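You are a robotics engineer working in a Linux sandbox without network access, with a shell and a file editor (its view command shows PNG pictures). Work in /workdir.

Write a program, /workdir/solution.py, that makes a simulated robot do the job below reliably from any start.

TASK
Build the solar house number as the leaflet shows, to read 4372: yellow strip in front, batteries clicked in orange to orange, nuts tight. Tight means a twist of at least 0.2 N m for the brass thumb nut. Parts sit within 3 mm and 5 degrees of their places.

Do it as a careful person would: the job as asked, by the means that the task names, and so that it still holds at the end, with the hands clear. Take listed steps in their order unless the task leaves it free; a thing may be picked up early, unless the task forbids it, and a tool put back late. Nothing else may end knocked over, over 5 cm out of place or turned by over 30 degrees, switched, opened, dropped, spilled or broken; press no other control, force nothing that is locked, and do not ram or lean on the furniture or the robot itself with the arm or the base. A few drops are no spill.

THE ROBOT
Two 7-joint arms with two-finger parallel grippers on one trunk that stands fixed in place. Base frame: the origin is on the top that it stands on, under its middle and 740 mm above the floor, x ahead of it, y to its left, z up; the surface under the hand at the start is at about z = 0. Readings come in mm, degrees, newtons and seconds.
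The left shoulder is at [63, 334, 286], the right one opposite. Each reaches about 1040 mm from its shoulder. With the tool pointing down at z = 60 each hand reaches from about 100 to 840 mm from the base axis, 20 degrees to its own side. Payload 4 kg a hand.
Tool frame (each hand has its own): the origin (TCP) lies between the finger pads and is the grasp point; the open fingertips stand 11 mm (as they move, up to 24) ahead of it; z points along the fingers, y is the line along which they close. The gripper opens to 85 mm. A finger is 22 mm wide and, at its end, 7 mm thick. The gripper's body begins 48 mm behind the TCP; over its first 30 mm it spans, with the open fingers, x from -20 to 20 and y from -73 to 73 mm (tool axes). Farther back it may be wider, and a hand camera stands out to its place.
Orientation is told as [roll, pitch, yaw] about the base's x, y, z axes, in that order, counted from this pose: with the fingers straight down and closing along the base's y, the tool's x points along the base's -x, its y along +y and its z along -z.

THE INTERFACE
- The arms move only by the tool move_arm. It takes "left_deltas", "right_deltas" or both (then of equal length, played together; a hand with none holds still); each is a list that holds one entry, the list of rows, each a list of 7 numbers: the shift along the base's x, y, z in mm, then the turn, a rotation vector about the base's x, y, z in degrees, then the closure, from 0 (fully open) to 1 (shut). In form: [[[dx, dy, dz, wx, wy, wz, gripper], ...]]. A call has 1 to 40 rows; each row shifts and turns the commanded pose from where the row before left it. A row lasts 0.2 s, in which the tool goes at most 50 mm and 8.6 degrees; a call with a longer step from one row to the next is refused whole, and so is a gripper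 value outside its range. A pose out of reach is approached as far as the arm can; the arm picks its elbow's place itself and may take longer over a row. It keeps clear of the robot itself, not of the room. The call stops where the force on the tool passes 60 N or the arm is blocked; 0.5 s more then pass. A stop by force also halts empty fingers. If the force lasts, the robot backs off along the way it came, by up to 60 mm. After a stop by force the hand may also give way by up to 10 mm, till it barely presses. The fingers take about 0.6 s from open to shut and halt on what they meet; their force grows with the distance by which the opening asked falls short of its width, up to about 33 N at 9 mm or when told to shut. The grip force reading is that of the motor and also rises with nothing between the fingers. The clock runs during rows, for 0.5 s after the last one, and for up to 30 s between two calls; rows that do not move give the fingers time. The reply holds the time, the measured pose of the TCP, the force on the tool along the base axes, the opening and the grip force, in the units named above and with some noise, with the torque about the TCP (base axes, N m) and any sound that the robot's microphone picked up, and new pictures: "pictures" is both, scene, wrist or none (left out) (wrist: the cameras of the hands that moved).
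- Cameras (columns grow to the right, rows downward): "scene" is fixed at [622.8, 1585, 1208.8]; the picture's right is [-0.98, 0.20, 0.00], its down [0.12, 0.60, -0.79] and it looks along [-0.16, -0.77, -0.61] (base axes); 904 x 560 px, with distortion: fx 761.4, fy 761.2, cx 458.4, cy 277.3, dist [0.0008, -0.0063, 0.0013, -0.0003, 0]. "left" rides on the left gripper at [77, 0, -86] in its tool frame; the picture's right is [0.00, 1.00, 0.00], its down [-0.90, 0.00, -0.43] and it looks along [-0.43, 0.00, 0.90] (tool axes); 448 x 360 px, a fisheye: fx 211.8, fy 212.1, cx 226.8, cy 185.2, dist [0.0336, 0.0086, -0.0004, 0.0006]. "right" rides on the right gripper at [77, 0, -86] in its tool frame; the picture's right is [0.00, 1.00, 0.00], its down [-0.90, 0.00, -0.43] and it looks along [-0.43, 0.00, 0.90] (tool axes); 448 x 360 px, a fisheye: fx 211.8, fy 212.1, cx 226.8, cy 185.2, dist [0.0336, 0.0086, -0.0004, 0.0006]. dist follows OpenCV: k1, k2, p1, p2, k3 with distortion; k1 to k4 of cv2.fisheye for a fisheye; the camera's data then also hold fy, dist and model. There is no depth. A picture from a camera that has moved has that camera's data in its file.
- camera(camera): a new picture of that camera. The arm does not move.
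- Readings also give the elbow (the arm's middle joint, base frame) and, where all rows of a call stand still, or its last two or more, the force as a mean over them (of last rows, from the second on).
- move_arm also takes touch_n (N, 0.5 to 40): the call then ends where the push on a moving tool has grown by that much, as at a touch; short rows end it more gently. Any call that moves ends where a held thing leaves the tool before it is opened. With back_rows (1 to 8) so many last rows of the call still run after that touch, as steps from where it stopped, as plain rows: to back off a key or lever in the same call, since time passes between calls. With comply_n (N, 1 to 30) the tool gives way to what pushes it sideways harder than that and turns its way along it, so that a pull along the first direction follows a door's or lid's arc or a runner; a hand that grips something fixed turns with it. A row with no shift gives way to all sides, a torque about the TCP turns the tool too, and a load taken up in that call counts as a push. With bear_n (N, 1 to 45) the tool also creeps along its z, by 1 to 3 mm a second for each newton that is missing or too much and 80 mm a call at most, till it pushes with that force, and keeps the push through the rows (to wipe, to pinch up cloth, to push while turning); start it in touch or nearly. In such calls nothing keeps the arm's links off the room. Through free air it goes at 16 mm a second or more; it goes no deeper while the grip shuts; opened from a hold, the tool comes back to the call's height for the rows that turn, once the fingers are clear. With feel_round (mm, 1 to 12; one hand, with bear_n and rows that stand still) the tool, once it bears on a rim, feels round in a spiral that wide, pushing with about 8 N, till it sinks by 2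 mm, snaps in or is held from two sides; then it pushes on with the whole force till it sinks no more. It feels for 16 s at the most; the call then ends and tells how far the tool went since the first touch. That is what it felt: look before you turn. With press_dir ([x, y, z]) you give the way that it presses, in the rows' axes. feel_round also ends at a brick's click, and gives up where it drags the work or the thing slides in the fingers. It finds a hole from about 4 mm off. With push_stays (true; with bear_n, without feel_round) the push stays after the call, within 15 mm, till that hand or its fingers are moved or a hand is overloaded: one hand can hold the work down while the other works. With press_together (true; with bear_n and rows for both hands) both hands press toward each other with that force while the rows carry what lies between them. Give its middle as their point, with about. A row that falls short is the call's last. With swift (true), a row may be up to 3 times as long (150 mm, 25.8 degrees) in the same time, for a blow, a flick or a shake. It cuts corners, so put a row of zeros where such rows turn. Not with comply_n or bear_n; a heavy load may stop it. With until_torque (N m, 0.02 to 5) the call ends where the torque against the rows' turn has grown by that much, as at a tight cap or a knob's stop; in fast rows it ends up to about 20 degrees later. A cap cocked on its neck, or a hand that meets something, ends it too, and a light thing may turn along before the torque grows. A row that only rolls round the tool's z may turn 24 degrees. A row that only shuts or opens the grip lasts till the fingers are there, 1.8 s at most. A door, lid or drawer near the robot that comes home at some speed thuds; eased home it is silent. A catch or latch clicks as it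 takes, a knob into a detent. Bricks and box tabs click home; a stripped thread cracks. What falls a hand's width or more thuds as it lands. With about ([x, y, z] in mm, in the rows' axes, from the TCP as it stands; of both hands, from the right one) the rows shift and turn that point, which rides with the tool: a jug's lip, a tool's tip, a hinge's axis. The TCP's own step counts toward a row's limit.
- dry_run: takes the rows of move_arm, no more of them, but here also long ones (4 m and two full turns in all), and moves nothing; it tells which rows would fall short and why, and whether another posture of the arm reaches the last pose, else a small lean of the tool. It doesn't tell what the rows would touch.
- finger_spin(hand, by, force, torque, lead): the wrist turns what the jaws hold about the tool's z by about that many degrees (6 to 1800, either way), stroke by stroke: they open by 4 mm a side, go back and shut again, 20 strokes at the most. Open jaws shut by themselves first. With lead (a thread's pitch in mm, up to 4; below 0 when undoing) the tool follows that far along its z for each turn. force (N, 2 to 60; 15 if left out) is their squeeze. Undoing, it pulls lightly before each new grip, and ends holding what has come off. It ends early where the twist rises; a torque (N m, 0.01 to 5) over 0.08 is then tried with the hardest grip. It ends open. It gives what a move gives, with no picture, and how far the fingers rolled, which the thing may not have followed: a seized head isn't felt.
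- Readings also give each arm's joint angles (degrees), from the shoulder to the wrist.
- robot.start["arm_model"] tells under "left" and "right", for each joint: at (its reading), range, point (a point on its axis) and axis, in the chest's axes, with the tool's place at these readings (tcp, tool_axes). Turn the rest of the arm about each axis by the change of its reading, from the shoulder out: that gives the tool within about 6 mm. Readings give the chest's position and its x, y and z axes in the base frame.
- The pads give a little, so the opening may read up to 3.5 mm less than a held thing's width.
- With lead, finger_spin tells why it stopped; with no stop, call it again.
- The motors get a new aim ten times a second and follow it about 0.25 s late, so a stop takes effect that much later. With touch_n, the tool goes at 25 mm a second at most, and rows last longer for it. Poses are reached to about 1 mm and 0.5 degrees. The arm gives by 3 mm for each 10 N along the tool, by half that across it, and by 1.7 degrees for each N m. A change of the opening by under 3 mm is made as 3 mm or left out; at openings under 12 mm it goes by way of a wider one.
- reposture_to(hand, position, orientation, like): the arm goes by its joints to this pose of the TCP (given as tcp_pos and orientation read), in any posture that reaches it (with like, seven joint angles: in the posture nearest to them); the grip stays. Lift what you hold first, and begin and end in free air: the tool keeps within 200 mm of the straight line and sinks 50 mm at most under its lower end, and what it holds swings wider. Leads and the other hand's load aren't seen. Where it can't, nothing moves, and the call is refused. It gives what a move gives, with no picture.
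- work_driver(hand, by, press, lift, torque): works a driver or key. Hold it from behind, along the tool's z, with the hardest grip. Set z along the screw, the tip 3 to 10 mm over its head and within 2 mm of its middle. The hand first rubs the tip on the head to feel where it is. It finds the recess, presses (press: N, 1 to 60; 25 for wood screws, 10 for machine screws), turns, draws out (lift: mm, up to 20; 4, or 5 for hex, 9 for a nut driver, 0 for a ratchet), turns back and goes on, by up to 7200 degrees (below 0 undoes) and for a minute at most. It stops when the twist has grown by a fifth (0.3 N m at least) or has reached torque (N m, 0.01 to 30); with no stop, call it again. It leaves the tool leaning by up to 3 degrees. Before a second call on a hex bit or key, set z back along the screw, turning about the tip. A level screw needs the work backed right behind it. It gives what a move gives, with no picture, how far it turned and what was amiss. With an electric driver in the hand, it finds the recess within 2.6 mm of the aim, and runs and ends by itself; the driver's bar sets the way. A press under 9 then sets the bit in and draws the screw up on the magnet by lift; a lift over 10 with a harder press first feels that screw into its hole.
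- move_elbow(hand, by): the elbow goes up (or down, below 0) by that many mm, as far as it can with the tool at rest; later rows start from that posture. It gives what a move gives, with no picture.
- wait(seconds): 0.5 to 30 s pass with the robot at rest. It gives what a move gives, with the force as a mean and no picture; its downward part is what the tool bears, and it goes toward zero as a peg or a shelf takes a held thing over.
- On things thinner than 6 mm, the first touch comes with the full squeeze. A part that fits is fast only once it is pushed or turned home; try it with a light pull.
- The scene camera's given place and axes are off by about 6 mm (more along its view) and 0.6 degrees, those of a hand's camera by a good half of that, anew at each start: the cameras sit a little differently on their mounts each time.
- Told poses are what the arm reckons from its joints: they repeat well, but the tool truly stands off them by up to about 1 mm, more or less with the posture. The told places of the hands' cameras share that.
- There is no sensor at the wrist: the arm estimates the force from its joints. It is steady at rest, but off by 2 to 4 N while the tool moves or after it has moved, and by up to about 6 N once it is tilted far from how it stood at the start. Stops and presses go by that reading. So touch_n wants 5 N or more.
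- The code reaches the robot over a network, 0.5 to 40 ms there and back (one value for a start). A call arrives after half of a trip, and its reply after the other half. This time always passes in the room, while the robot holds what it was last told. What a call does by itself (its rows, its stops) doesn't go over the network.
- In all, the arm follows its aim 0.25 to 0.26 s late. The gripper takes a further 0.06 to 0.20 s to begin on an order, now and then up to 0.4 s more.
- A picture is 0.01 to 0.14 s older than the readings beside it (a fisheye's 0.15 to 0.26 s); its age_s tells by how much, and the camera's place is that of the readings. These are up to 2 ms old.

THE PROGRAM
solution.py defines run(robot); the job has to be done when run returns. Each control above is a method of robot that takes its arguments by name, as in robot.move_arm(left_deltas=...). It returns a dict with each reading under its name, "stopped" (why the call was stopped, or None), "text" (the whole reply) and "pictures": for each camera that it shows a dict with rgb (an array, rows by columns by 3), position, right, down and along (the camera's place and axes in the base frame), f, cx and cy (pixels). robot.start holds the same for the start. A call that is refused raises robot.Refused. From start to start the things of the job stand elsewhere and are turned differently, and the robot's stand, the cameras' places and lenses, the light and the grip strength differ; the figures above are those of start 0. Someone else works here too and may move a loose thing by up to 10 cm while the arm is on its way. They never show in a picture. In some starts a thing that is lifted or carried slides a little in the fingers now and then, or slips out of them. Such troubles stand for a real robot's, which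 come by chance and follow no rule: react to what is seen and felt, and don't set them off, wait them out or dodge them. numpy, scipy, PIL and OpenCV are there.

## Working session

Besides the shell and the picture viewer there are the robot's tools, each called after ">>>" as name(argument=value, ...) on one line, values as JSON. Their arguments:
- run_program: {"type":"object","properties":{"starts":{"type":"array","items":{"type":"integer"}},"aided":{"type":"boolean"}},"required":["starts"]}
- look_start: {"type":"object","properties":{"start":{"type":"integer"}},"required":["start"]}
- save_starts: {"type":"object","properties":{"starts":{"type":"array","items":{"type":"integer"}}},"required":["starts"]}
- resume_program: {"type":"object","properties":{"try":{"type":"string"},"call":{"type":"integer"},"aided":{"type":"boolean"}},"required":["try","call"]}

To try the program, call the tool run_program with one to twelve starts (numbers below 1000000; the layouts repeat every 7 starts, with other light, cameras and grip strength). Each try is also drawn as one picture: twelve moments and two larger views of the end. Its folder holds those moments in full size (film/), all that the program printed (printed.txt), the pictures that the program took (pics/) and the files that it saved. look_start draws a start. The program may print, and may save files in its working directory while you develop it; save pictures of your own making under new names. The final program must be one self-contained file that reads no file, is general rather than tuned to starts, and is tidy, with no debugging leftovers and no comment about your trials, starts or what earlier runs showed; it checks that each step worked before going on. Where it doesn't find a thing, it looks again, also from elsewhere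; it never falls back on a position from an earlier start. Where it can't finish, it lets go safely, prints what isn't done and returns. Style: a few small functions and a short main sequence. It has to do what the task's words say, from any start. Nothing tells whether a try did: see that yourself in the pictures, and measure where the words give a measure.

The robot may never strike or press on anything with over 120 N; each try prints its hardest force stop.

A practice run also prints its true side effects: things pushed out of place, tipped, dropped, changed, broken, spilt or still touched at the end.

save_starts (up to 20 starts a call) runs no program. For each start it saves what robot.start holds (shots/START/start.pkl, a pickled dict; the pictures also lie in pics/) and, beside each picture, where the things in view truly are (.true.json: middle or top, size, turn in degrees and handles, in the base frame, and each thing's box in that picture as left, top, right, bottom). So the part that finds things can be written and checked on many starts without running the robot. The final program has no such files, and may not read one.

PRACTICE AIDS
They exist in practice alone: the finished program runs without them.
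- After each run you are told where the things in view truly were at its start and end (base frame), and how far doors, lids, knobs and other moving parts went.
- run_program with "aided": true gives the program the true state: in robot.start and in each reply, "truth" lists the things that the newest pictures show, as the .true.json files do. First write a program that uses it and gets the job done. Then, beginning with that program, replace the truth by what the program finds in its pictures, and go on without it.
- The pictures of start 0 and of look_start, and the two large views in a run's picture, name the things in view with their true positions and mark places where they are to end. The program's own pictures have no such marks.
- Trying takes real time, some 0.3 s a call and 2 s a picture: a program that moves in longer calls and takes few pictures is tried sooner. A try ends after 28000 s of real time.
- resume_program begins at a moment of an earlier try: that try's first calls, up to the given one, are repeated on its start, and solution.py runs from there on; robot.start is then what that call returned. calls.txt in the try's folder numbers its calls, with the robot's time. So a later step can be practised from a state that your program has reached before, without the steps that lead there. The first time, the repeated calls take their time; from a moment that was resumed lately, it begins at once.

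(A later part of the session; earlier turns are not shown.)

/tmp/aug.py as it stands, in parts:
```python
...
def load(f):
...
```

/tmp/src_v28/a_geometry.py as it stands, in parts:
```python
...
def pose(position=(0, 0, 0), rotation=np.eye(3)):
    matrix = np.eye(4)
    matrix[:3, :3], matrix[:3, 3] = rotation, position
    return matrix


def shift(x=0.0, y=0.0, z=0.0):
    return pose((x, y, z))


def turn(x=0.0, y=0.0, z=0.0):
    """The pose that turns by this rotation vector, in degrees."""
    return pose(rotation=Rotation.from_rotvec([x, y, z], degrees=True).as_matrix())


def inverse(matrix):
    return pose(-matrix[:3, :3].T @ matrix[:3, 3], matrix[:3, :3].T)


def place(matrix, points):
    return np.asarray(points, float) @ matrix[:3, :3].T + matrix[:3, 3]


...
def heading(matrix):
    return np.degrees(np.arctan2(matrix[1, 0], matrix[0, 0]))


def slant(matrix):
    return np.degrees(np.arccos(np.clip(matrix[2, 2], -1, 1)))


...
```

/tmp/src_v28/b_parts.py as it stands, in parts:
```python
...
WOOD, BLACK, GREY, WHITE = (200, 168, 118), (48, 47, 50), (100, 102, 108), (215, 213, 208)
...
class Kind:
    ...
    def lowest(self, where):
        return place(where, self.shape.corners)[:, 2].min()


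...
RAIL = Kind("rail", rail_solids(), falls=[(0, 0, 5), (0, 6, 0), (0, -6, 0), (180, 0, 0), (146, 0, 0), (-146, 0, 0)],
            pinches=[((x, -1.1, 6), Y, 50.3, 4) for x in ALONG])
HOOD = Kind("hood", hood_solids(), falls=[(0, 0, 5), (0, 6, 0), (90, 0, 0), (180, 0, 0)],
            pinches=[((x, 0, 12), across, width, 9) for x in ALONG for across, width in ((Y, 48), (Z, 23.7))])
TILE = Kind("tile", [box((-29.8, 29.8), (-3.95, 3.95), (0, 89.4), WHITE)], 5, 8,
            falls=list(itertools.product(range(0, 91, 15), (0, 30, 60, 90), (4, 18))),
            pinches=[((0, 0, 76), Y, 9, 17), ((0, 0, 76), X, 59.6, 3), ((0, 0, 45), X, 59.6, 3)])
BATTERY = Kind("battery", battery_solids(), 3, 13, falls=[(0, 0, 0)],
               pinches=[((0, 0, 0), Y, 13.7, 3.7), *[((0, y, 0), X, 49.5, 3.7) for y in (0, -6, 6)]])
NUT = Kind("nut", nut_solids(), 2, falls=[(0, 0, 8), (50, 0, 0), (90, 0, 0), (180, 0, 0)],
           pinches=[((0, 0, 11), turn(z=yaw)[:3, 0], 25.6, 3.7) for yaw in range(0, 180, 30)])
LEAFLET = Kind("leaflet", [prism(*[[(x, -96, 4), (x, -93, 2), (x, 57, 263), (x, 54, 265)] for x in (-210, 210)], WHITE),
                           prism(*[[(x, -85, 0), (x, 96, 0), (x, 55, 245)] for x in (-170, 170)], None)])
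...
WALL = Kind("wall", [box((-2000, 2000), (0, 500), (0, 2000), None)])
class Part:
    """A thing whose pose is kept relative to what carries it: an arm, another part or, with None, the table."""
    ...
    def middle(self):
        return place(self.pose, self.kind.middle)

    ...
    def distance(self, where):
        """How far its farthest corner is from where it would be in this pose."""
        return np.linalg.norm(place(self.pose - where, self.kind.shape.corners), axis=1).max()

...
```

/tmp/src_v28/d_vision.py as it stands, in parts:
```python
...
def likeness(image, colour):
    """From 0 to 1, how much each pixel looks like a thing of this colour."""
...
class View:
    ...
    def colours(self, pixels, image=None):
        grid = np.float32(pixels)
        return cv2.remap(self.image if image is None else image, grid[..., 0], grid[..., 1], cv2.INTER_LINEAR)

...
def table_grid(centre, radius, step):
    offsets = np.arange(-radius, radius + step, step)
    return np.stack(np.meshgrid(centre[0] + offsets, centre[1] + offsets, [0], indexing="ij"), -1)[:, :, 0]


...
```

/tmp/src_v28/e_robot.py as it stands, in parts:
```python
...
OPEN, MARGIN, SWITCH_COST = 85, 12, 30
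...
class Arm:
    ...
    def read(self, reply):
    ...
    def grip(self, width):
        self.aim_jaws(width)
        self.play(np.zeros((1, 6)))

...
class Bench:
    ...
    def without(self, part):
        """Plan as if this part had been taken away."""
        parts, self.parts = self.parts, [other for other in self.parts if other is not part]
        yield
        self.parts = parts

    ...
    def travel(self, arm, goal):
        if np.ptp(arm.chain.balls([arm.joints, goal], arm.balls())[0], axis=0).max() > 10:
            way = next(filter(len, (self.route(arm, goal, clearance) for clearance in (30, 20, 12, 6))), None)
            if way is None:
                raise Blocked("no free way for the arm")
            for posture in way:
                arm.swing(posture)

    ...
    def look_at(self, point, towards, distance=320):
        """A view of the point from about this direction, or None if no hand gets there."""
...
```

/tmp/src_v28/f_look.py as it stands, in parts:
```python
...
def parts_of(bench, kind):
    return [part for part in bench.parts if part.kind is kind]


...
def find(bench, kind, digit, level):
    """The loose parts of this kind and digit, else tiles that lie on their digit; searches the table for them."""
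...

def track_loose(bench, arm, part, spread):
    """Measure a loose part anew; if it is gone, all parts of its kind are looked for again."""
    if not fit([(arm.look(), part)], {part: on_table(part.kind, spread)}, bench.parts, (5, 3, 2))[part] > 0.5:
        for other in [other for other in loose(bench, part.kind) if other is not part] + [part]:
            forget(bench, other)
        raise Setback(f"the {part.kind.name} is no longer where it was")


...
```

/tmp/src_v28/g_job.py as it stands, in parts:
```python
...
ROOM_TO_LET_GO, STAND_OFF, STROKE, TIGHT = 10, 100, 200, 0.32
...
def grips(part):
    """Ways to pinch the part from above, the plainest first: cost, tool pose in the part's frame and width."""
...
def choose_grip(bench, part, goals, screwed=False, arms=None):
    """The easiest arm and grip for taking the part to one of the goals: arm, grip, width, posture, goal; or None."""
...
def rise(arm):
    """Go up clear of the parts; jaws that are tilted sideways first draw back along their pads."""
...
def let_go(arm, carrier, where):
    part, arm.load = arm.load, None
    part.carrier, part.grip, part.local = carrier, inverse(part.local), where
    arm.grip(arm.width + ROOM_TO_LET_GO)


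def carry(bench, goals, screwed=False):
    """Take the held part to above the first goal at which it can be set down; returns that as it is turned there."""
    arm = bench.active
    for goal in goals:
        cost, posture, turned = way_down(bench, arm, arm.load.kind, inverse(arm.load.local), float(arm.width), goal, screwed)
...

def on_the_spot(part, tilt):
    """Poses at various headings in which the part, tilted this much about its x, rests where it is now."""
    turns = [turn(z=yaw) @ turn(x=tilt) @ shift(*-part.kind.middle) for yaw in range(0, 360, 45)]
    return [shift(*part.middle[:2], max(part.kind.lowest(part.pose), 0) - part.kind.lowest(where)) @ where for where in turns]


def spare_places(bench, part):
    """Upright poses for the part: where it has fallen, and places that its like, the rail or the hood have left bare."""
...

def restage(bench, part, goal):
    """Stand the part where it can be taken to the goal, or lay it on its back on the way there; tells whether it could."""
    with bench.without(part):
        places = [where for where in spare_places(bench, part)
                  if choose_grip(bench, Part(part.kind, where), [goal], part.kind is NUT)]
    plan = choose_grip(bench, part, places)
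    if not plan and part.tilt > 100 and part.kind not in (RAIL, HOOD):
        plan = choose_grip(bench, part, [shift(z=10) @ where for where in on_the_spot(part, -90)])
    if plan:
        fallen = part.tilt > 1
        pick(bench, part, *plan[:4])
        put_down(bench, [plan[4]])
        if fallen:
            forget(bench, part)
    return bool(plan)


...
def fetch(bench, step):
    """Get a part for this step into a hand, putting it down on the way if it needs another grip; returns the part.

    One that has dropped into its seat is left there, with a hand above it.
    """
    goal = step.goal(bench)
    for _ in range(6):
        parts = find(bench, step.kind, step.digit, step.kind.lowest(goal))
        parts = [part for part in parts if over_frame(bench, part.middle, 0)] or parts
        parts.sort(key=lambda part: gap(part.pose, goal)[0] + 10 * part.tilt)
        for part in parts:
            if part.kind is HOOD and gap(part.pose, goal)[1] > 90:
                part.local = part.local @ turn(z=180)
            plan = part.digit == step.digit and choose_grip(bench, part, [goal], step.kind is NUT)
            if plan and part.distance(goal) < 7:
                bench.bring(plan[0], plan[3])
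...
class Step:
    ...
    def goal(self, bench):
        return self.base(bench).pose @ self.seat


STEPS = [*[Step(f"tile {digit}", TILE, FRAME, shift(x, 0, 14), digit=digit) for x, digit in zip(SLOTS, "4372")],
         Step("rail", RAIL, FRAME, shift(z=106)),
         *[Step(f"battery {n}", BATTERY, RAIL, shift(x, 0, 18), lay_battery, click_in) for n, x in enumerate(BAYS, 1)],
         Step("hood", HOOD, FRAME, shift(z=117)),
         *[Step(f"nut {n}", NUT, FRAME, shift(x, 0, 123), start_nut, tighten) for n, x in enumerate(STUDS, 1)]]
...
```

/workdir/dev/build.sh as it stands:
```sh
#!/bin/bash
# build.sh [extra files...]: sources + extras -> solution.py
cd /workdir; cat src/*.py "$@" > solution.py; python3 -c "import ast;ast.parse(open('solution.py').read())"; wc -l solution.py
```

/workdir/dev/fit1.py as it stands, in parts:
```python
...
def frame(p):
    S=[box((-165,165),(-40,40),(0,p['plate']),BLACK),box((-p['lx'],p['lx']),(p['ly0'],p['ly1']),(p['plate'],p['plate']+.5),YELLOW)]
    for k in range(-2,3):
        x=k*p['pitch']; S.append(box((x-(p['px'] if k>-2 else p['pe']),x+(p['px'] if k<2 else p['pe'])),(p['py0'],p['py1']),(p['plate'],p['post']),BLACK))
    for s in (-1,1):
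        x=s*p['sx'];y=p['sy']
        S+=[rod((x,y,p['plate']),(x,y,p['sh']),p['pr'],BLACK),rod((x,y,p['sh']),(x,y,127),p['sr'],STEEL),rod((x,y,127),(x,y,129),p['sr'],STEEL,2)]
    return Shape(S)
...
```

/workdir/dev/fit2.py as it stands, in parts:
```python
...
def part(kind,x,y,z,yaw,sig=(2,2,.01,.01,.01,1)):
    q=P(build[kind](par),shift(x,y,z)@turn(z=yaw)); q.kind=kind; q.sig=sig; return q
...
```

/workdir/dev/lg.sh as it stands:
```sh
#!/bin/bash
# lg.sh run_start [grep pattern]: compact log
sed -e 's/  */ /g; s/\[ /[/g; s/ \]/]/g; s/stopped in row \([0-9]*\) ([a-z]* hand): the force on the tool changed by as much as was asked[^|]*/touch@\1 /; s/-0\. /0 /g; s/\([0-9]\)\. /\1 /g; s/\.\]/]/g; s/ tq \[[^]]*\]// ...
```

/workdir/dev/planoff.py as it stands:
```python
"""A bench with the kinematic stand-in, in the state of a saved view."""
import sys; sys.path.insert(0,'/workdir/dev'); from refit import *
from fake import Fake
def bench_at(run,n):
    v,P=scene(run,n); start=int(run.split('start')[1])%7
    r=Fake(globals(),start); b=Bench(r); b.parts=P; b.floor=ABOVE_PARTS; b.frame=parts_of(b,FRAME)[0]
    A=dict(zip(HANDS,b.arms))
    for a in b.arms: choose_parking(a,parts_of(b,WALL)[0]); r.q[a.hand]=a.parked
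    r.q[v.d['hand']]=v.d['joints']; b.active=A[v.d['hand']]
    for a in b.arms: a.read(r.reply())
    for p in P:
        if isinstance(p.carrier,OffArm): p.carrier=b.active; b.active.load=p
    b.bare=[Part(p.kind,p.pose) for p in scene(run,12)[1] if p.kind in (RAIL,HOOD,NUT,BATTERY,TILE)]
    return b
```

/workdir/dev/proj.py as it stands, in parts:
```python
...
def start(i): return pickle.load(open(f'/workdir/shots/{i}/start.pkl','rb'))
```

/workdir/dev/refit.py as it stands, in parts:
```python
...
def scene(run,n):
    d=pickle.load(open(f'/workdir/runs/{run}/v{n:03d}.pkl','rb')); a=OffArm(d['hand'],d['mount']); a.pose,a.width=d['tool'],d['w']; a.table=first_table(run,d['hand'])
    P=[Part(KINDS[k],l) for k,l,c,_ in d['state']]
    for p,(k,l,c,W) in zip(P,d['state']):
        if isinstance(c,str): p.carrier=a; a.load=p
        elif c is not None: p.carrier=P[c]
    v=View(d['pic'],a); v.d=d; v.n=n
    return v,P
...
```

View /workdir/runs/040_start84/film.png

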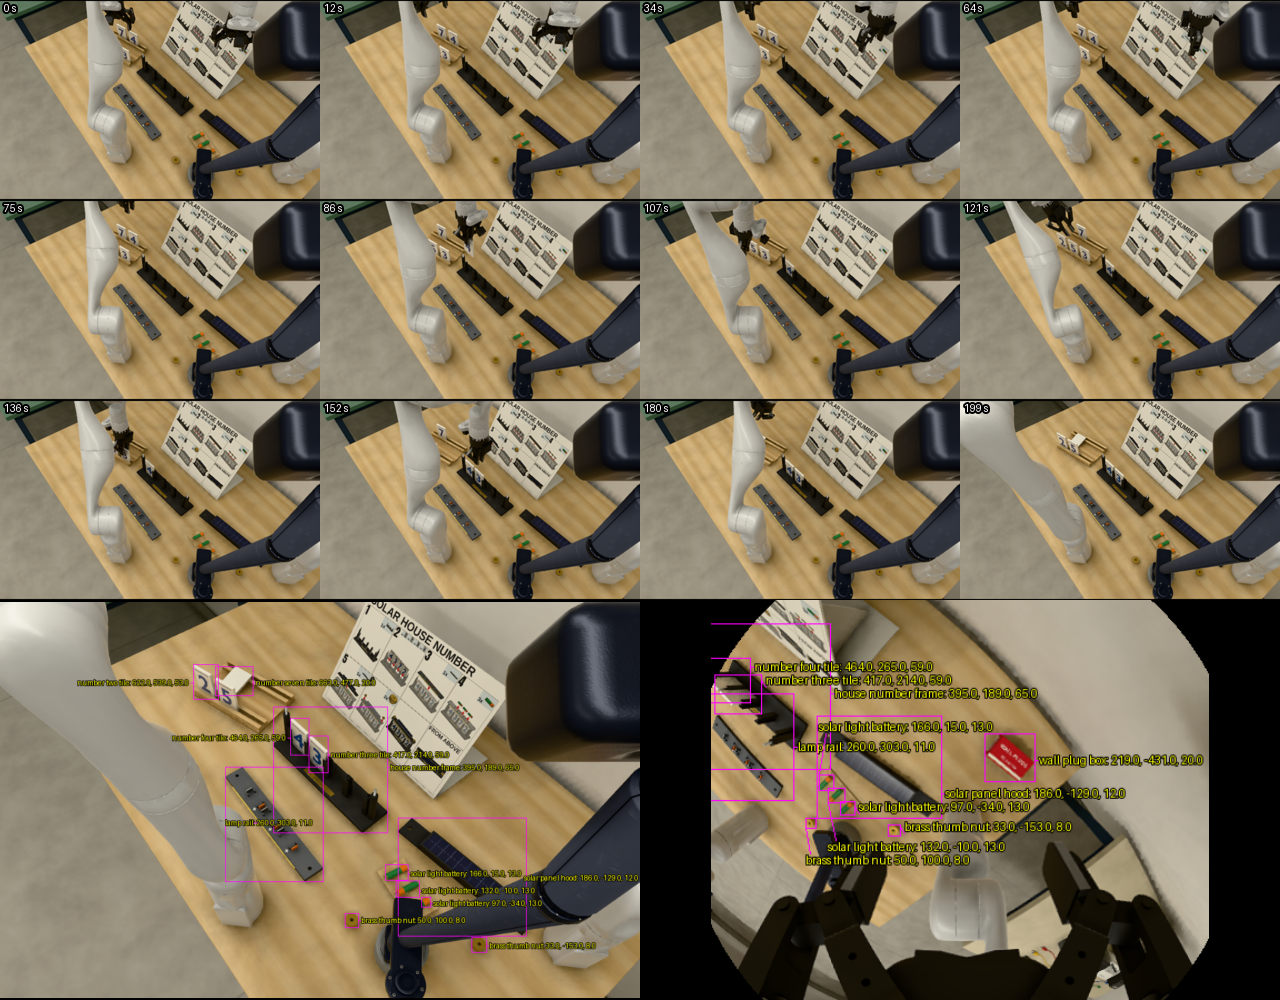

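View /workdir/runs/040_start91/film.png

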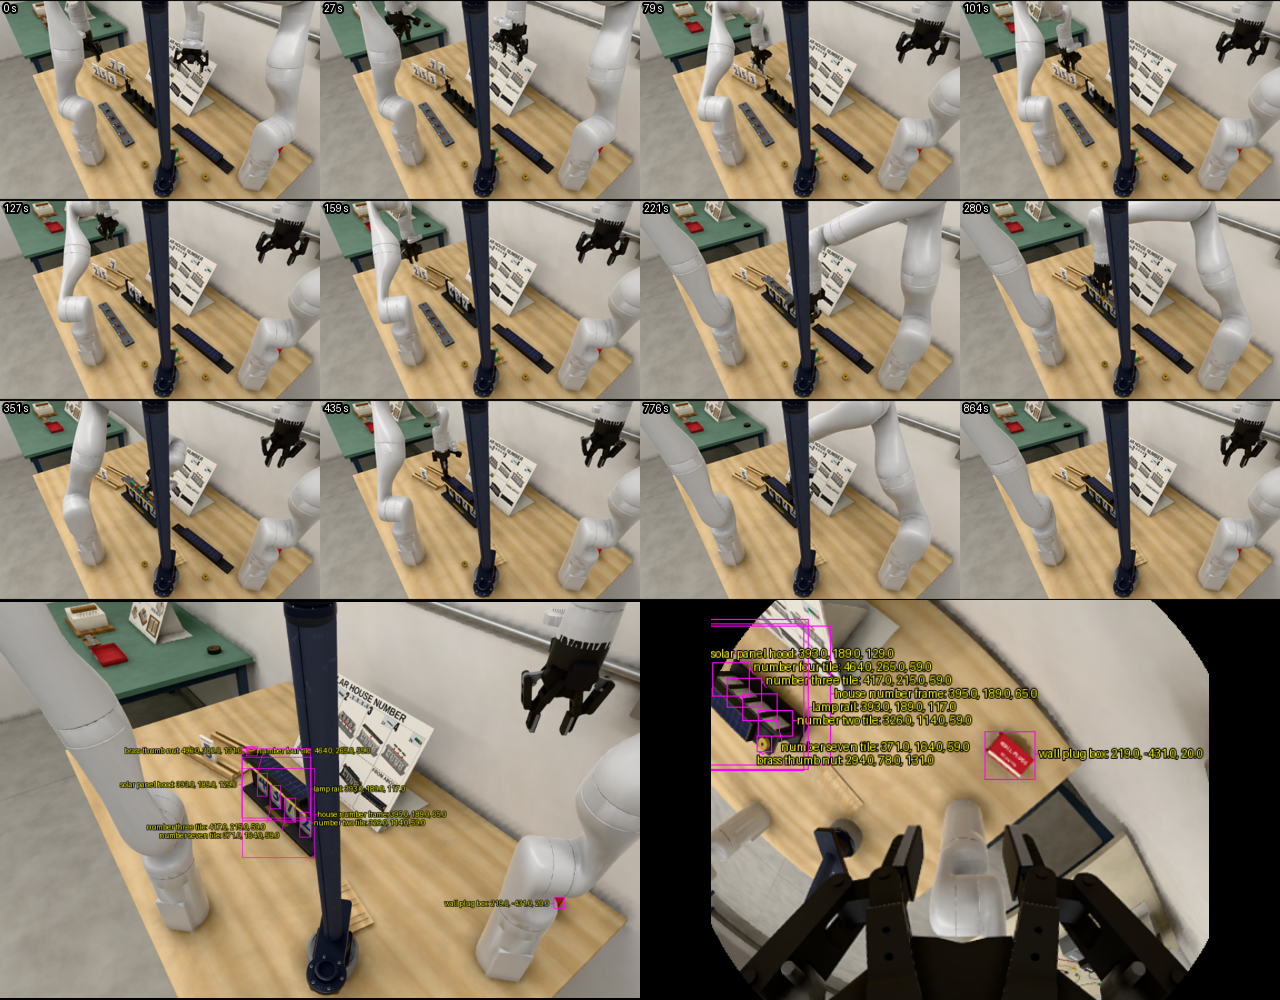

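View /workdir/runs/040_start81/film.png

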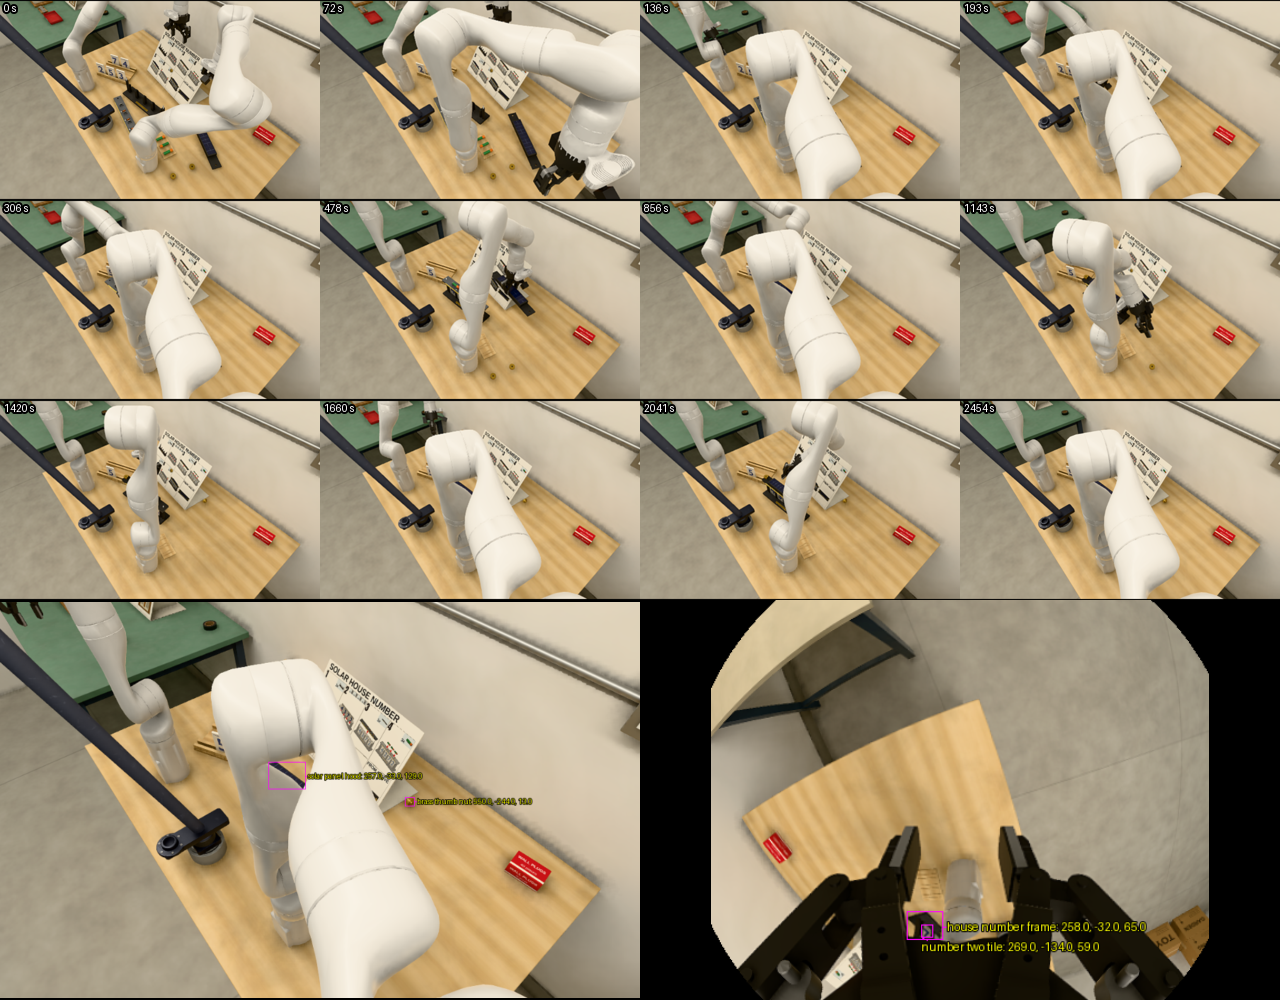

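```bash
cd /workdir; sed -n 272,318p runs/040_start91/calls.txt | awk '{printf "%s:%s:%s ", $1,$2,substr($4,1,6)}'; echo; for s in 80 82 83 85 86 87 88 89 90; do echo $s $(grep -c finger_spin runs/040_start$s/calls.txt) $(tail -22 runs/040_start$s/calls.txt | awk '{printf "%s ", substr($4,1,1)}'); done; ls runs/040_start91/pics | tail -6; cat runs/040_start91/pics/$(ls runs/040_start91/pics | grep json | tail -1) | head -c 700; echo; ls runs/040_start91/film; cat dev/fake.py | head -60; cat dev/refit.py; ls runs | grep -E "start(70|77|67|74|63|60)$"
```

```text
272:610.2:move_a 273:614.7:move_a 274:618.0:repost 275:621.3:repost 276:624.2:repost 277:627.0:repost 278:627.7:move_a 279:629.1:move_a 280:629.8:move_a 281:632.2:move_a 282:633.6:move_a 283:635.2:move_a 284:638.1:repost 285:638.8:move_a 286:640.1:move_a 287:640.9:move_a 288:641.6:move_a 289:642.9:move_a 290:643.7:move_a 291:645.6:move_a 292:653.7:move_a 293:659.5:move_a 294:661.0:move_a 295:664.9:move_a 296:665.6:move_a 297:669.6:move_a 298:719.5:finger 299:722.9:move_a 300:726.8:move_a 301:776.5:finger 302:779.8:move_a 303:783.7:move_a 304:804.5:finger 305:807.1:move_a 306:807.8:move_a 307:808.5:move_a 308:809.2:move_a 309:810.0:move_a 310:810.7:move_a 311:811.6:move_a 312:812.5:move_a 313:813.7:move_a 314:814.5:move_a 315:815.2:move_a 316:816.1:move_a 317:817.3:move_a 318:818.0:move_a 
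80 6 m m m m m m f m m f m m f m m m m m m m r r
82 6 m m m m m m f m m f m m f m m m m m m m r r
83 6 m m m m m m f m m f m m f m m m m m m m r r
85 6 m m m m m m m f m m f m m f m m m m m m m r
86 6 m m m m f m m f m m f m m m m m m m r r r r
87 6 m m m m m m f m m f m m f m m m m m m m r r
88 6 m m m m m f m m f m m f m m m m m m m r r r
89 6 m m m m m m f m m f m m f m m m m m m m r r
90 6 m m m m m m f m m f m m f m m m m m m m r r
323_right.json
323_right.png
329_right.json
329_right.png
332_right.json
332_right.png
{"position": [224.9, 112.1, 261.0], "right": [0.4596, 0.8881, 0.006], "down": [0.8017, -0.4178, 0.4275], "along": [0.3822, -0.1917, -0.904], "f": 211.8, "cx": 226.8, "cy": 185.2, "fy": 212.1, "dist": [0.0336, 0.0086, -0.0004, 0.0006], "model": "fisheye", "age_s": 0.185}
00_0s.png
01_27s.png
02_79s.png
03_101s.png
04_127s.png
05_159s.png
06_221s.png
07_280s.png
08_351s.png
09_435s.png
10_776s.png
11_864s.png
"""Kinematic stand-in for the robot (no physics, blank pictures) for offline tests of planning."""
import pickle, json, numpy as np
class Fake:
    class Refused(Exception): pass
    def __init__(s, G, start):
        s.G = G; s.start = pickle.load(open(f'/workdir/shots/{start}/start.pkl', 'rb'))
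        s.start['truth'] = s.truth = json.load(open(f'/workdir/shots/{start}/pics/000_scene.true.json'))['things']
        s.ch = {h: G['Chain'](s.start['arm_model'][h], s.start['chest position']) for h in G['HANDS']}
        s.q = {h: np.array(s.start[h + '_joint angles']) for h in G['HANDS']}; s.w = {h: 85. for h in G['HANDS']}; s.t = 0; s.hold = {}
    def reply(s, pics=False):
        G = s.G; r = dict(stopped=None, text='', time_s=s.t, pictures=s.start['pictures'])
        for h in s.q:
            T = s.ch[h].frames([s.q[h]])[2][0]
            r.update({h + '_tcp_pos': T[:3, 3].tolist(), h + '_orientation': G['Rotation'].from_matrix((T @ G['TOOL_DOWN'])[:3, :3]).as_euler('xyz', degrees=True).tolist(),
                      h + '_joint angles': s.q[h].tolist(), h + '_grip_width': s.w[h], h + '_ft_force': [0, 0, 0], h + '_ft_torque': [0, 0, 0]})
        return r
    def move_arm(s, left_deltas=None, right_deltas=None, **k):
        h, rows = ('left', left_deltas[0]) if left_deltas else ('right', right_deltas[0]); T = s.ch[h].frames([s.q[h]])[2][0]; Ts = [T]
        assert len(rows) <= 40
        for r in rows: T = s.G['advance'](T, np.array(r[:6])); Ts.append(T)
        p, ok = s.ch[h].follow(s.q[h][None], Ts)
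        if not ok[0] and s.t > 3: print('FAKE: move falls short', h, s.q[h].round(), p[0, -1].round())
        s.q[h] = p[0, -1]
        s.w[h] = max(85 * (1 - rows[-1][6]), s.hold.get(h, 0)); s.t += .2 * len(rows) + .5; return s.reply()
    def reposture_to(s, hand, position, orientation, like):
        s.t += np.abs(s.q[hand] - like).max() / 20 + .5; s.q[hand] = np.array(like); return s.reply()
"""Offline re-run of the tracking fits on saved views."""
import sys; sys.path.insert(0,'/workdir/dev'); from off import *
KINDS={k.name:k for k in (FRAME,RAIL,HOOD,TILE,BATTERY,NUT,LEAFLET,STAND,WALL)}
def scene(run,n):
    d=pickle.load(open(f'/workdir/runs/{run}/v{n:03d}.pkl','rb')); a=OffArm(d['hand'],d['mount']); a.pose,a.width=d['tool'],d['w']; a.table=first_table(run,d['hand'])
    P=[Part(KINDS[k],l) for k,l,c,_ in d['state']]
    for p,(k,l,c,W) in zip(P,d['state']):
        if isinstance(c,str): p.carrier=a; a.load=p
        elif c is not None: p.carrier=P[c]
    v=View(d['pic'],a); v.d=d; v.n=n
    return v,P
def err(v,p):
    T=[t for t in v.d['truth'] or [] if p.kind.name in t['name'] and 'rack' not in t['name']]
    if not T: return np.full(4,np.nan)
    c=place(p.pose,[0,0,{'frame':64.5,'rail':11,'hood':12,'tile':45,'battery':0,'nut':8}.get(p.kind.name,0)])
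    t=min(T,key=lambda t:np.linalg.norm(c-t['centre'])); return np.r_[(c-t['centre'])@turn(z=t['yaw'])[:3,:3],(heading(p.pose)-t['yaw']+90)%180-90]
def picture(v,p,P,S=2,reach=2):
    im=draw(v,[],S); m=match_edges(v,p,P,reach); px=v.pixels(place(v.body(p)[1],m[0])); e=((px-m[1])*m[2]).sum(1)
    for u,w,ee in zip(px,m[3],e): cv2.circle(im,tuple(np.int32(((u+.5)*S-.5)*16)),24,(0,255,0) if w>0 and abs(ee)<1.3 else (0,0,255) if w>0 else (255,0,0),-1,cv2.LINE_AA,4)
    return im
033_start60
033_start63
033_start67
037_start70
037_start74
037_start77
```

```bash
cd /workdir; python3 - <<'E'
from PIL import Image
import glob
f=sorted(glob.glob('runs/040_start84/pics/*_left.png'))[-6:]
im=Image.new('RGB',(448*3,720))
for i,p in enumerate(f): im.paste(Image.open(p),(448*(i%3),360*(i//3)))
im.save('/tmp/m84.png'); print(f)
E
```

```text
['runs/040_start84/pics/096_left.png', 'runs/040_start84/pics/098_left.png', 'runs/040_start84/pics/105_left.png', 'runs/040_start84/pics/110_left.png', 'runs/040_start84/pics/114_left.png', 'runs/040_start84/pics/116_left.png']
```

View /tmp/m84.png

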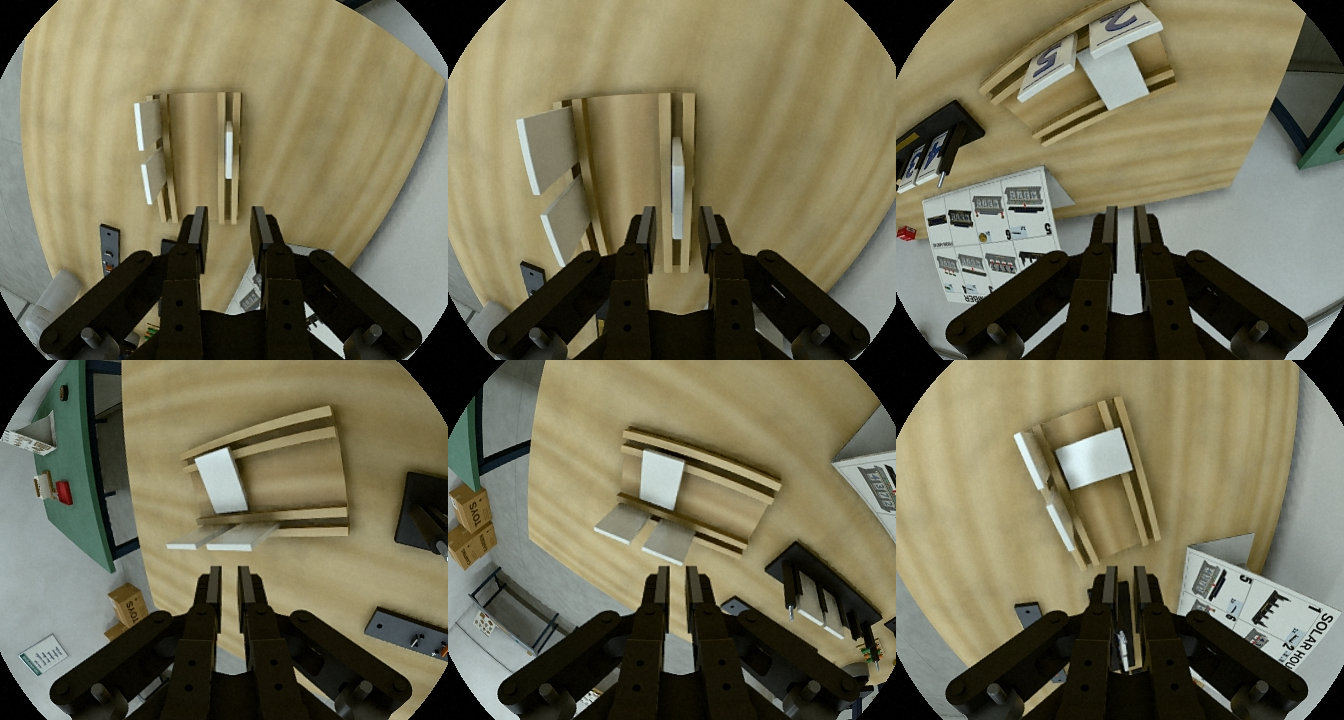

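```bash
cd /workdir; for s in 80 82 85 89 91; do awk '{d=$2-p; p=$2; a[NR]=sprintf("%s%.1f",substr($4,1,1),d); if($4=="finger_spin")l=NR} END{for(i=l-7;i<=l+11;i++)printf "%s ",a[i]; print ""}' runs/040_start$s/calls.txt; done
dev/lg.sh 037_start70 | tail -32 | cut -c1-230; dev/lg.sh 037_start77 | tail -14 | cut -c1-230; python3 -c "
import pickle;s=pickle.load(open('shots/0/start.pkl','rb'));print(s['arm_model']['right']['range'])"
dev/build.sh dev/hooks.py
cat > /tmp/t84.py <<'E'
import sys; sys.path.insert(0,'/workdir/dev')
exec(open('/workdir/dev/planoff.py').read())
import time, glob
run='037_start70'
for n in range(12,30):
    v,P=scene(run,n)
    T=[p for p in P if p.kind is TILE]
    if sum(p.carrier is not None and not isinstance(p.carrier,OffArm) for p in T)==2: break
print('view',n)
b=bench_at(run,n)
for a in b.arms: a.load=None
T=[p for p in b.parts if p.kind is TILE and p.carrier is None]
t7=min(T,key=lambda p:np.linalg.norm(p.middle[:2]-[699,452]))
b.bare=[Part(TILE,shift(659,382,8)@turn(z=-119)),Part(TILE,shift(545,403,8)@turn(z=-119)),Part(TILE,shift(699,452,8)@turn(z=-119))]
for tilt in (90,97,101):
    t7.local=shift(663,477,20)@turn(z=-120)@turn(x=tilt)@shift(*-TILE.middle); t7.digit=None
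    g=STEPS[2].goal(b)
    for name,flip in (('asis',turn()),('z',turn(z=180)),('x',turn(x=180)),('y',turn(y=180))):
        keep=t7.local; t7.local=keep@shift(*TILE.middle)@flip@shift(*-TILE.middle)
        t=time.time(); sp=spare_places(b,t7)
        with b.without(t7): pl=[w for w in sp if choose_grip(b,Part(TILE,w),[g])]
        plan=choose_grip(b,t7,pl); own=choose_grip(b,t7,[t7.pose])
        print(tilt,name,'tilt',round(t7.tilt),'spare',len(sp),'ok',len(pl),'plan',bool(plan),'own',bool(own), 'grips',len(grips(t7)),round(time.time()-t,1),flush=True)
        t7.local=keep
E
cat > /tmp/t81.py <<'E'
import sys; sys.path.insert(0,'/workdir/dev')
exec(open('/workdir/dev/planoff.py').read())
import time, glob
run='037_start74'; n=len(glob.glob(f'/workdir/runs/{run}/v*.pkl'))
b=bench_at(run,n)
for a in b.arms: a.load=None
b.parts=[p for p in b.parts if not(p.kind is NUT and (isinstance(p.carrier,Arm) or p.carrier is None))]
for p in b.parts: print(p.kind.name,p.pose[:3,3].round(),round(heading(p.pose)))
g=STEPS[-1].goal(b); L=parts_of(b,LEAFLET)[0]
for yaw in (0,90,180,270):
    nut=Part(NUT,shift(550,-244,13)@turn(z=yaw)@turn(x=90)@shift(*-NUT.middle)); b.parts.append(nut)
    print('in leaflet frame',place(inverse(L.pose),nut.middle).round(), 'wall', place(inverse(parts_of(b,WALL)[0].pose),nut.middle).round())
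    t=time.time(); sp=spare_places(b,nut)
    own=choose_grip(b,nut,[nut.pose]); plan=choose_grip(b,nut,sp)
    print(yaw,'spare',len(sp),'own',bool(own),'plan',bool(plan),len(grips(nut)),round(time.time()-t,1),flush=True)
    b.parts.remove(nut)
E
nproc; (timeout 100 python3 /tmp/t84.py > /tmp/o84 2>&1 &  timeout 100 python3 /tmp/t81.py > /tmp/o81 2>&1; wait); cat /tmp/o84 /tmp/o81
```

```text
m3.9 f49.9 m3.3 m4.0 f49.4 m3.4 m3.9 f29.9 m1.2 m1.1 m0.8 m1.8 m0.8 m0.7 m1.0 r3.1 r3.1   
m3.9 f49.8 m3.3 m3.9 f49.1 m3.3 m3.9 f30.4 m1.3 m1.2 m0.8 m1.9 m0.7 m0.7 m0.9 r3.1 r2.9   
m3.9 f48.9 m3.3 m4.0 f48.8 m3.4 m3.9 f29.3 m1.3 m1.1 m0.7 m2.1 m0.9 m0.7 m0.9 r3.0    
m3.9 f49.6 m3.3 m3.9 f50.2 m3.3 m3.9 f29.8 m1.2 m1.3 m0.7 m2.0 m0.7 m0.7 m0.9 r2.7 r2.8   
m4.0 f49.9 m3.4 m3.9 f49.7 m3.3 m3.9 f20.8 m2.6 m0.7 m0.7 m0.7 m0.8 m0.7 m0.9 m0.9 m1.2 m0.8 m0.7 
[268 t464] fit v54 nut 0.86 d[-1.1 -1 0 0 0 0] 
[270 t466] fit v55 nut 0.97 d[0.4 0.1 0 0 0 0] 
[273 t472] route left [90 29 -5 88 2 63 91] -> [16 24 18 98 -8 60 -28] c 30 vias 1 cpu 0.3
[277 t481] fit v56 nut 0.92 d[-0.2 0 0 0 -0.1 -0] 
[277 t481] fit v56 frame 0.79 d[0.7 -0.1 0 0 0 0] ; rail 0.77 d[0.7 -0.2 0.1 0 0 0.1] ; hood 0.85 d[0.2 -0.2 0 0 0 0] 
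[280 t484] fit v57 nut 0.94 d[0 0 0 0 -0.1 -0] 
[280 t484] fit v57 frame 0.67 d[0 -0.1 0 0 0 0] ; rail 0.83 d[0.4 -0.2 0 0 0 0.1] ; hood 0.92 d[0.2 0 0 0 0 -0] 
[282 t487] reply left [495.8 300.3 160.1] f [0.8, 0.0, 1.8] w 25.2 | touch@6 | 
[283 t495] reply left [496.4 300.4 159.3] f [0.0, 0.0, 1.0] w 25.2 | stopped in row 3 (left hand): it sank and bears again, or is held from two sides; the commanded pose is now th | the left tool went
[289 t560] reply left [496.3 300.3 155.4] f [0.5, 0.3, -0.2] w 38.9 | None | fingers rolled: 720.0 / strokes: 5
[292 t617] reply left [496.1 299.9 154.4] f [-0.7, -0.4, -0.1] w 38.4 | None | fingers rolled: 720.0 / strokes: 5
[295 t665] reply left [496.1 300.1 156] f [-0.7, -0.4, 1.2] w 38.9 | the twist at the wrist rose to the torque asked for | fingers rolled: 345.0 / strokes: 6
[299 t670] reply left [496.7 300.2 163] f [0.3, -0.4, 1.3] w 0.0 | touch@8 | 
[299 t670] touch 8 height -0.34 aside before [0.08 0.3] after [-0.52 0.3] f [0.3 -0.4 1.3]
[301 t671] ===== nut 2
[301 t671] pick nut right lean 0 [91 23 0 99 0 59 53]
[302 t675] route left [-7 25 -15 97 7 58 32] -> [-110 9 0 74 0 97 0] c 30 vias 0 cpu 0.1
[304 t681] route right [0 -15 0 97 0 99 0] -> [91 23 0 99 0 59 53] c 30 vias 0 cpu 0.1
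[307 t687] fit v58 nut 0.81 d[-0.9 -0.1 0 0 0 0] 
[309 t690] fit v59 nut 0.85 d[0 -0.2 0 0 0 0] 
[312 t695] route right [90 23 -2 99 1 59 52] -> [50 28 -15 91 8 62 70] c 30 vias 0 cpu 0.1
[314 t698] fit v60 nut 0.93 d[0.1 0.1 0 0 0 -0] 
[314 t698] fit v60 frame 0.86 d[0.8 0.2 0 0 0 0.1] ; rail 0.60 d[0 -1.6 -0.1 0 0 -0.1] ; hood 0.95 d[0 -0.1 0 0 0 -0.1] 
[317 t701] fit v61 nut 0.90 d[0 -0.1 0 0 0 -0] 
[317 t701] fit v61 frame 0.82 d[-0.3 -0.3 0 0 0 0] ; rail 0.48 d[-0.2 -0.9 -0.1 0 0 0] ; hood 0.59 d[-0.3 -0.1 0 0 0 0.1] 
[322 t712] reply right [293.8 78.9 158.9] f [2.4, -1.0, 1.2] w 25.2 | stopped in row 3 (right hand): it sank and bears again, or is held from two sides; the commanded pose is now t | the right tool we
[328 t778] reply right [293.6 78.7 153.9] f [1.7, 0.4, 1.7] w 38.9 | None | fingers rolled: 720.0 / strokes: 5
[331 t836] reply right [293.2 79 155.4] f [3.2, -2.0, 1.2] w 38.4 | None | fingers rolled: 720.0 / strokes: 5
[334 t872] reply right [293.8 78.8 156.2] f [1.4, -0.9, 0.9] w 38.4 | the twist at the wrist rose to the torque asked for | fingers rolled: 303.0 / strokes: 4
[338 t877] reply right [295.2 78.2 162.9] f [0.9, -1.1, 3.4] w 0.0 | touch@8 | 
[338 t877] touch 8 height -0.44 aside before [-0.59 0.27] after [0.21 -0.63] f [0.9 -1.1 3.4]
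[341 t879] route right [72 28 18 91 -9 62 -48] -> [0 -15 0 97 0 99 0] c 30 vias 0 cpu 0.1
[282 t615] fit v53 nut 0.90 d[1 -0.1 0 0 0 0] 
[285 t621] route right [90 23 -1 99 0 58 54] -> [50 28 -15 90 8 62 25] c 30 vias 0 cpu 0.1
[287 t625] fit v54 nut 0.93 d[-0.1 0 0 0 0 -0] 
[287 t625] fit v54 frame 0.73 d[0.5 -0.9 0 0 0 -0] ; rail 0.63 d[0 -0.2 0 0 0 -0.1] ; hood 0.92 d[0.4 -0.3 0 0 0 -0.1] 
[290 t628] fit v55 nut 0.85 d[0.1 0 0 0 0 -0] 
[290 t628] fit v55 frame 0.68 d[0.2 0.6 0 0 0 0] ; rail 0.57 d[0 -0.9 0 0 0 0] ; hood 0.82 d[0.2 -0.1 0.2 0 0 0] 
[294 t633] reply right [294 78.5 159.2] f [-0.2, 1.1, 0.9] w 25.2 | touch@7 | 
[295 t641] reply right [293.9 78.1 158.7] f [0.1, 0.3, -0.5] w 25.2 | stopped in row 3 (right hand): it sank and bears again, or is held from two sides; the commanded pose is now t | the right tool we
[301 t706] reply right [294.1 78.1 155.4] f [0.1, 0.5, -0.5] w 38.9 | None | fingers rolled: 720.0 / strokes: 5
[304 t764] reply right [294.1 78.1 156.2] f [-0.6, 1.5, 0.4] w 38.5 | None | fingers rolled: 720.0 / strokes: 5
[307 t800] reply right [294.3 78.4 155] f [0.1, 1.4, 0.1] w 38.5 | the twist at the wrist rose to the torque asked for | fingers rolled: 304.0 / strokes: 4
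[311 t805] reply right [293.2 77.3 163.3] f [0.9, 0.7, 0.0] w 0.0 | touch@8 | 
[311 t805] touch 8 height -0.04 aside before [-0.21 -0.21] after [-0.21 -0.41] f [0.9 0.7 0]
[314 t808] route right [64 28 6 92 -3 61 -38] -> [0 -15 0 97 0 99 0] c 30 vias 0 cpu 0.1
[[-175.0, 175.0], [-126.0, 126.0], [-175.0, 175.0], [2.0, 145.0], [-175.0, 175.0], [-117.0, 117.0], [-175.0, 175.0]]
1757 solution.py
2
view 17
90 asis tilt 90 spare 6 ok 6 plan False own True grips 36 1.1
90 z tilt 90 spare 6 ok 6 plan False own True grips 36 1.1
90 x tilt 90 spare 6 ok 6 plan False own True grips 36 1.0
90 y tilt 90 spare 6 ok 6 plan False own True grips 36 1.0
97 asis tilt 97 spare 6 ok 6 plan False own True grips 36 1.0
97 z tilt 97 spare 6 ok 6 plan False own True grips 36 0.8
97 x tilt 83 spare 6 ok 6 plan False own True grips 36 0.8
97 y tilt 83 spare 6 ok 6 plan False own True grips 36 0.8
101 asis tilt 101 spare 6 ok 6 plan False own True grips 36 0.9
101 z tilt 101 spare 6 ok 6 plan False own True grips 36 0.9
101 x tilt 79 spare 6 ok 6 plan True own True grips 36 1.1
101 y tilt 79 spare 6 ok 6 plan True own True grips 36 1.2
stand [0. 0. 0.] 0
frame [258. -32.   0.] -83
leaflet [526. -11.   0.] -95
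rail [258. -33. 106.] -83
tile [224. 293.   8.] -64
tile [246.  70.  14.] -83
tile [254.   2.  14.] -83
battery [258. -33. 124.] -83
battery [267. -98. 124.] -83
battery [250.  33. 124.] -83
nut [240. 117. 123.] 52
wall [718. -32.   0.] -90
tile [262. -65.  14.] -83
tile [ 270. -133.   14.] -83
hood [257. -34. 117.] -83
in leaflet frame [230.  44.  13.] wall [ 212. -167.   13.]
0 spare 22 own True plan True 54 2.5
in leaflet frame [230.  44.  13.] wall [ 212. -167.   13.]
90 spare 22 own False plan False 54 0.5
in leaflet frame [230.  44.  13.] wall [ 212. -167.   13.]
180 spare 22 own True plan False 54 1.0
in leaflet frame [230.  44.  13.] wall [ 212. -167.   13.]
270 spare 22 own False plan False 54 0.6
```

```bash
cd /workdir; python3 - <<'E'
import re
def sub(f,a,b):
    s=open(f).read(); assert s.count(a)==1,(f,a); open(f,'w').write(s.replace(a,b))
g='src/g_job.py'
sub(g,'''def on_the_spot(part, tilt):
    """Poses at various headings in which the part, tilted this much about its x, rests where it is now."""
''','''def on_the_spot(part, tilt):
    """Poses at various headings in which the part, tilted this much about its x, rests where it is now."""
''')
sub(g,'''def restage(bench, part, goal):
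    """Stand the part where it can be taken to the goal, or lay it on its back on the way there; tells whether it could."""
    with bench.without(part):
        places = [where for where in spare_places(bench, part)
                  if choose_grip(bench, Part(part.kind, where), [goal], part.kind is NUT)]
    plan = choose_grip(bench, part, places)
    if not plan and part.tilt > 100 and part.kind not in (RAIL, HOOD):
        plan = choose_grip(bench, part, [shift(z=10) @ where for where in on_the_spot(part, -90)])
    if plan:
''','''def standing_up(bench, part, goal):
    """A plan for standing the part where it can be taken to the goal, or None."""
    with bench.without(part):
        places = [where for where in spare_places(bench, part)
                  if choose_grip(bench, Part(part.kind, where), [goal], part.kind is NUT)]
    return choose_grip(bench, part, places)


def moving_out(bench, part, goal):
    """A plan for taking a part that is hemmed in, as it lies, to open ground where it can be stood up; or None."""
    for point in open_ground(bench, part) if choose_grip(bench, part, [part.pose]) else ():
        for yaw in range(0, 360, 90):
            moved = Part(part.kind, shift(*point) @ turn(z=yaw) @ shift(*-part.middle[:2], -part.kind.lowest(part.pose)) @ part.pose)
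            plan = choose_grip(bench, part, [shift(z=2) @ moved.pose])
            with bench.without(part):
                plan = plan and standing_up(bench, moved, goal) and plan
            if plan and looks_bare(bench, point):
                return plan
    return None


def restage(bench, part, goal):
    """Stand the part where it can be taken to the goal, or lay it better on the way there; tells whether it could."""
    plan, small = standing_up(bench, part, goal), part.kind not in (RAIL, HOOD)
    if not plan and small and part.tilt > 100:
        plan = choose_grip(bench, part, [shift(z=10) @ where for where in on_the_spot(part, -90)])
    if not plan and small and part.tilt < 120:
        plan = moving_out(bench, part, goal)
    if plan:
''')
sub(g,"    for _ in range(6):\n        parts = find(","    for _ in range(8):\n        parts = find(")
sub(g,'''        arm.grip(arm.width + ROOM_TO_LET_GO)
    rise(arm)
    if arm.load and put_back:''','''        arm.grip(arm.width + ROOM_TO_LET_GO)
    try:
        rise(arm)
    except Setback:  # go back by the joints instead
        arm.grip(0 if arm.load else OPEN)
        bench.travel(arm, arm.trail[0])
    if arm.load and put_back:''')
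sub('src/f_look.py','''def track_loose(bench''','''def open_ground(bench, part):
    """Points on the table near the frame that are well clear of the other things and their racks, the best first."""
    points = place(bench.frame.pose, [(x, y, 0) for x in range(-490, 491, 70) for y in range(-280, 141, 70)])
    things = bench.parts + [bare for bare in bench.bare if bare.kind in (TILE, BATTERY)]
    room = np.min([thing.kind.shape.distance(place(inverse(thing.pose), points)) for thing in things if thing is not part], axis=0)
    order = np.argsort(np.linalg.norm(points - bench.frame.middle, axis=1) - 3 * np.minimum(room, 130))
    return points[order[room[order] > 85][:12]]


def looks_bare(bench, point):
    """Whether a look from above shows nothing but table around the point."""
    view = bench.look_at(point, Z)
    if not view:
        return False
    pixels = view.pixels(table_grid(point, 70, 10))
    shown = view.colours(pixels, view.clear)
    return (shown * view.colours(pixels, view.likeness(WOOD))).sum() > 0.85 * shown.sum() + 1


def track_loose(bench''')
sub('src/b_parts.py','''pinches=[((0, 0, 11), turn(z=yaw)[:3, 0], 25.6, 3.7) for yaw in range(0, 180, 30)])''','''pinches=[*[((0, 0, 11), turn(z=yaw)[:3, 0], 25.6, 3.7) for yaw in range(0, 180, 30)], ((0, 0, 8), Z, 16, 3.7)])''')
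E
dev/build.sh dev/hooks.py
python3 - <<'E'
for f,old in (('/tmp/t84.py',"for tilt in (90,97,101):"),('/tmp/t81.py',"for yaw in (0,90,180,270):")):
    s=open(f).read(); s=s[:s.index(old)]+"looks_bare=lambda *a: True\nimport refit, off\nfor m in (refit,off): m.looks_bare=looks_bare\nmoving_out.__globals__['looks_bare']=looks_bare\n"
    if '84' in f: s+='''
g=STEPS[2].goal(b); print(open_ground(b,t7).round()[:,:2].tolist())
for tilt,flip in ((97,turn()),(101,turn()),(97,turn(x=180))):
    t7.local=shift(663,477,20)@turn(z=-120)@turn(x=tilt)@flip@shift(*-TILE.middle); t7.digit=None
    t=time.time(); pl=moving_out(b,t7,g); print(tilt, pl and (pl[0].hand,pl[2],place(pl[4],TILE.middle).round(),round(180-slant(t7.pose@pl[1]))),round(time.time()-t,1),flush=True)
'''
    else: s+='''
for yaw in (0,45,90,135,180,270):
    nut=Part(NUT,shift(550,-244,13)@turn(z=yaw)@turn(x=90)@shift(*-NUT.middle)); b.parts.append(nut)
    t=time.time(); a=standing_up(b,nut,g); pl=moving_out(b,nut,g); print(yaw,bool(a), pl and (pl[0].hand,pl[2],place(pl[4],NUT.middle).round(),round(180-slant(nut.pose@pl[1]))),round(time.time()-t,1),flush=True)
    b.parts.remove(nut)
'''
    open(f.replace('.py','b.py'),'w').write(s)
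E
(timeout 100 python3 /tmp/t84b.py > /tmp/o84 2>&1 &  timeout 100 python3 /tmp/t81b.py > /tmp/o81 2>&1; wait); cat /tmp/o84; tail -8 /tmp/o81
python3 - <<'E'
from PIL import Image
import glob
f=sorted(glob.glob('/workdir/runs/040_start81/pics/*_[lr]*t.png'))[-6:]
im=Image.new('RGB',(448*3,720))
for i,p in enumerate(f): im.paste(Image.open(p),(448*(i%3),360*(i//3)))
im.save('/tmp/m81.png'); print(f)
E
```

```text
1800 solution.py
view 17
[[429.0, 538.0], [377.0, 585.0], [476.0, 589.0], [480.0, 490.0], [330.0, 533.0], [283.0, 481.0], [424.0, 637.0], [523.0, 641.0], [471.0, 688.0], [570.0, 693.0], [829.0, 457.0], [782.0, 405.0]]
97 ('left', 59.6, array([429., 538.,  11.]), 0) 2.9
101 ('left', 59.6, array([429., 538.,  14.]), 0) 3.1
97 ('left', 59.6, array([429., 538.,  11.]), 0) 2.6
['/workdir/runs/040_start81/pics/874_right.png', '/workdir/runs/040_start81/pics/879_right.png', '/workdir/runs/040_start81/pics/885_right.png', '/workdir/runs/040_start81/pics/889_right.png', '/workdir/runs/040_start81/pics/894_right.png', '/workdir/runs/040_start81/pics/898_right.png']
```

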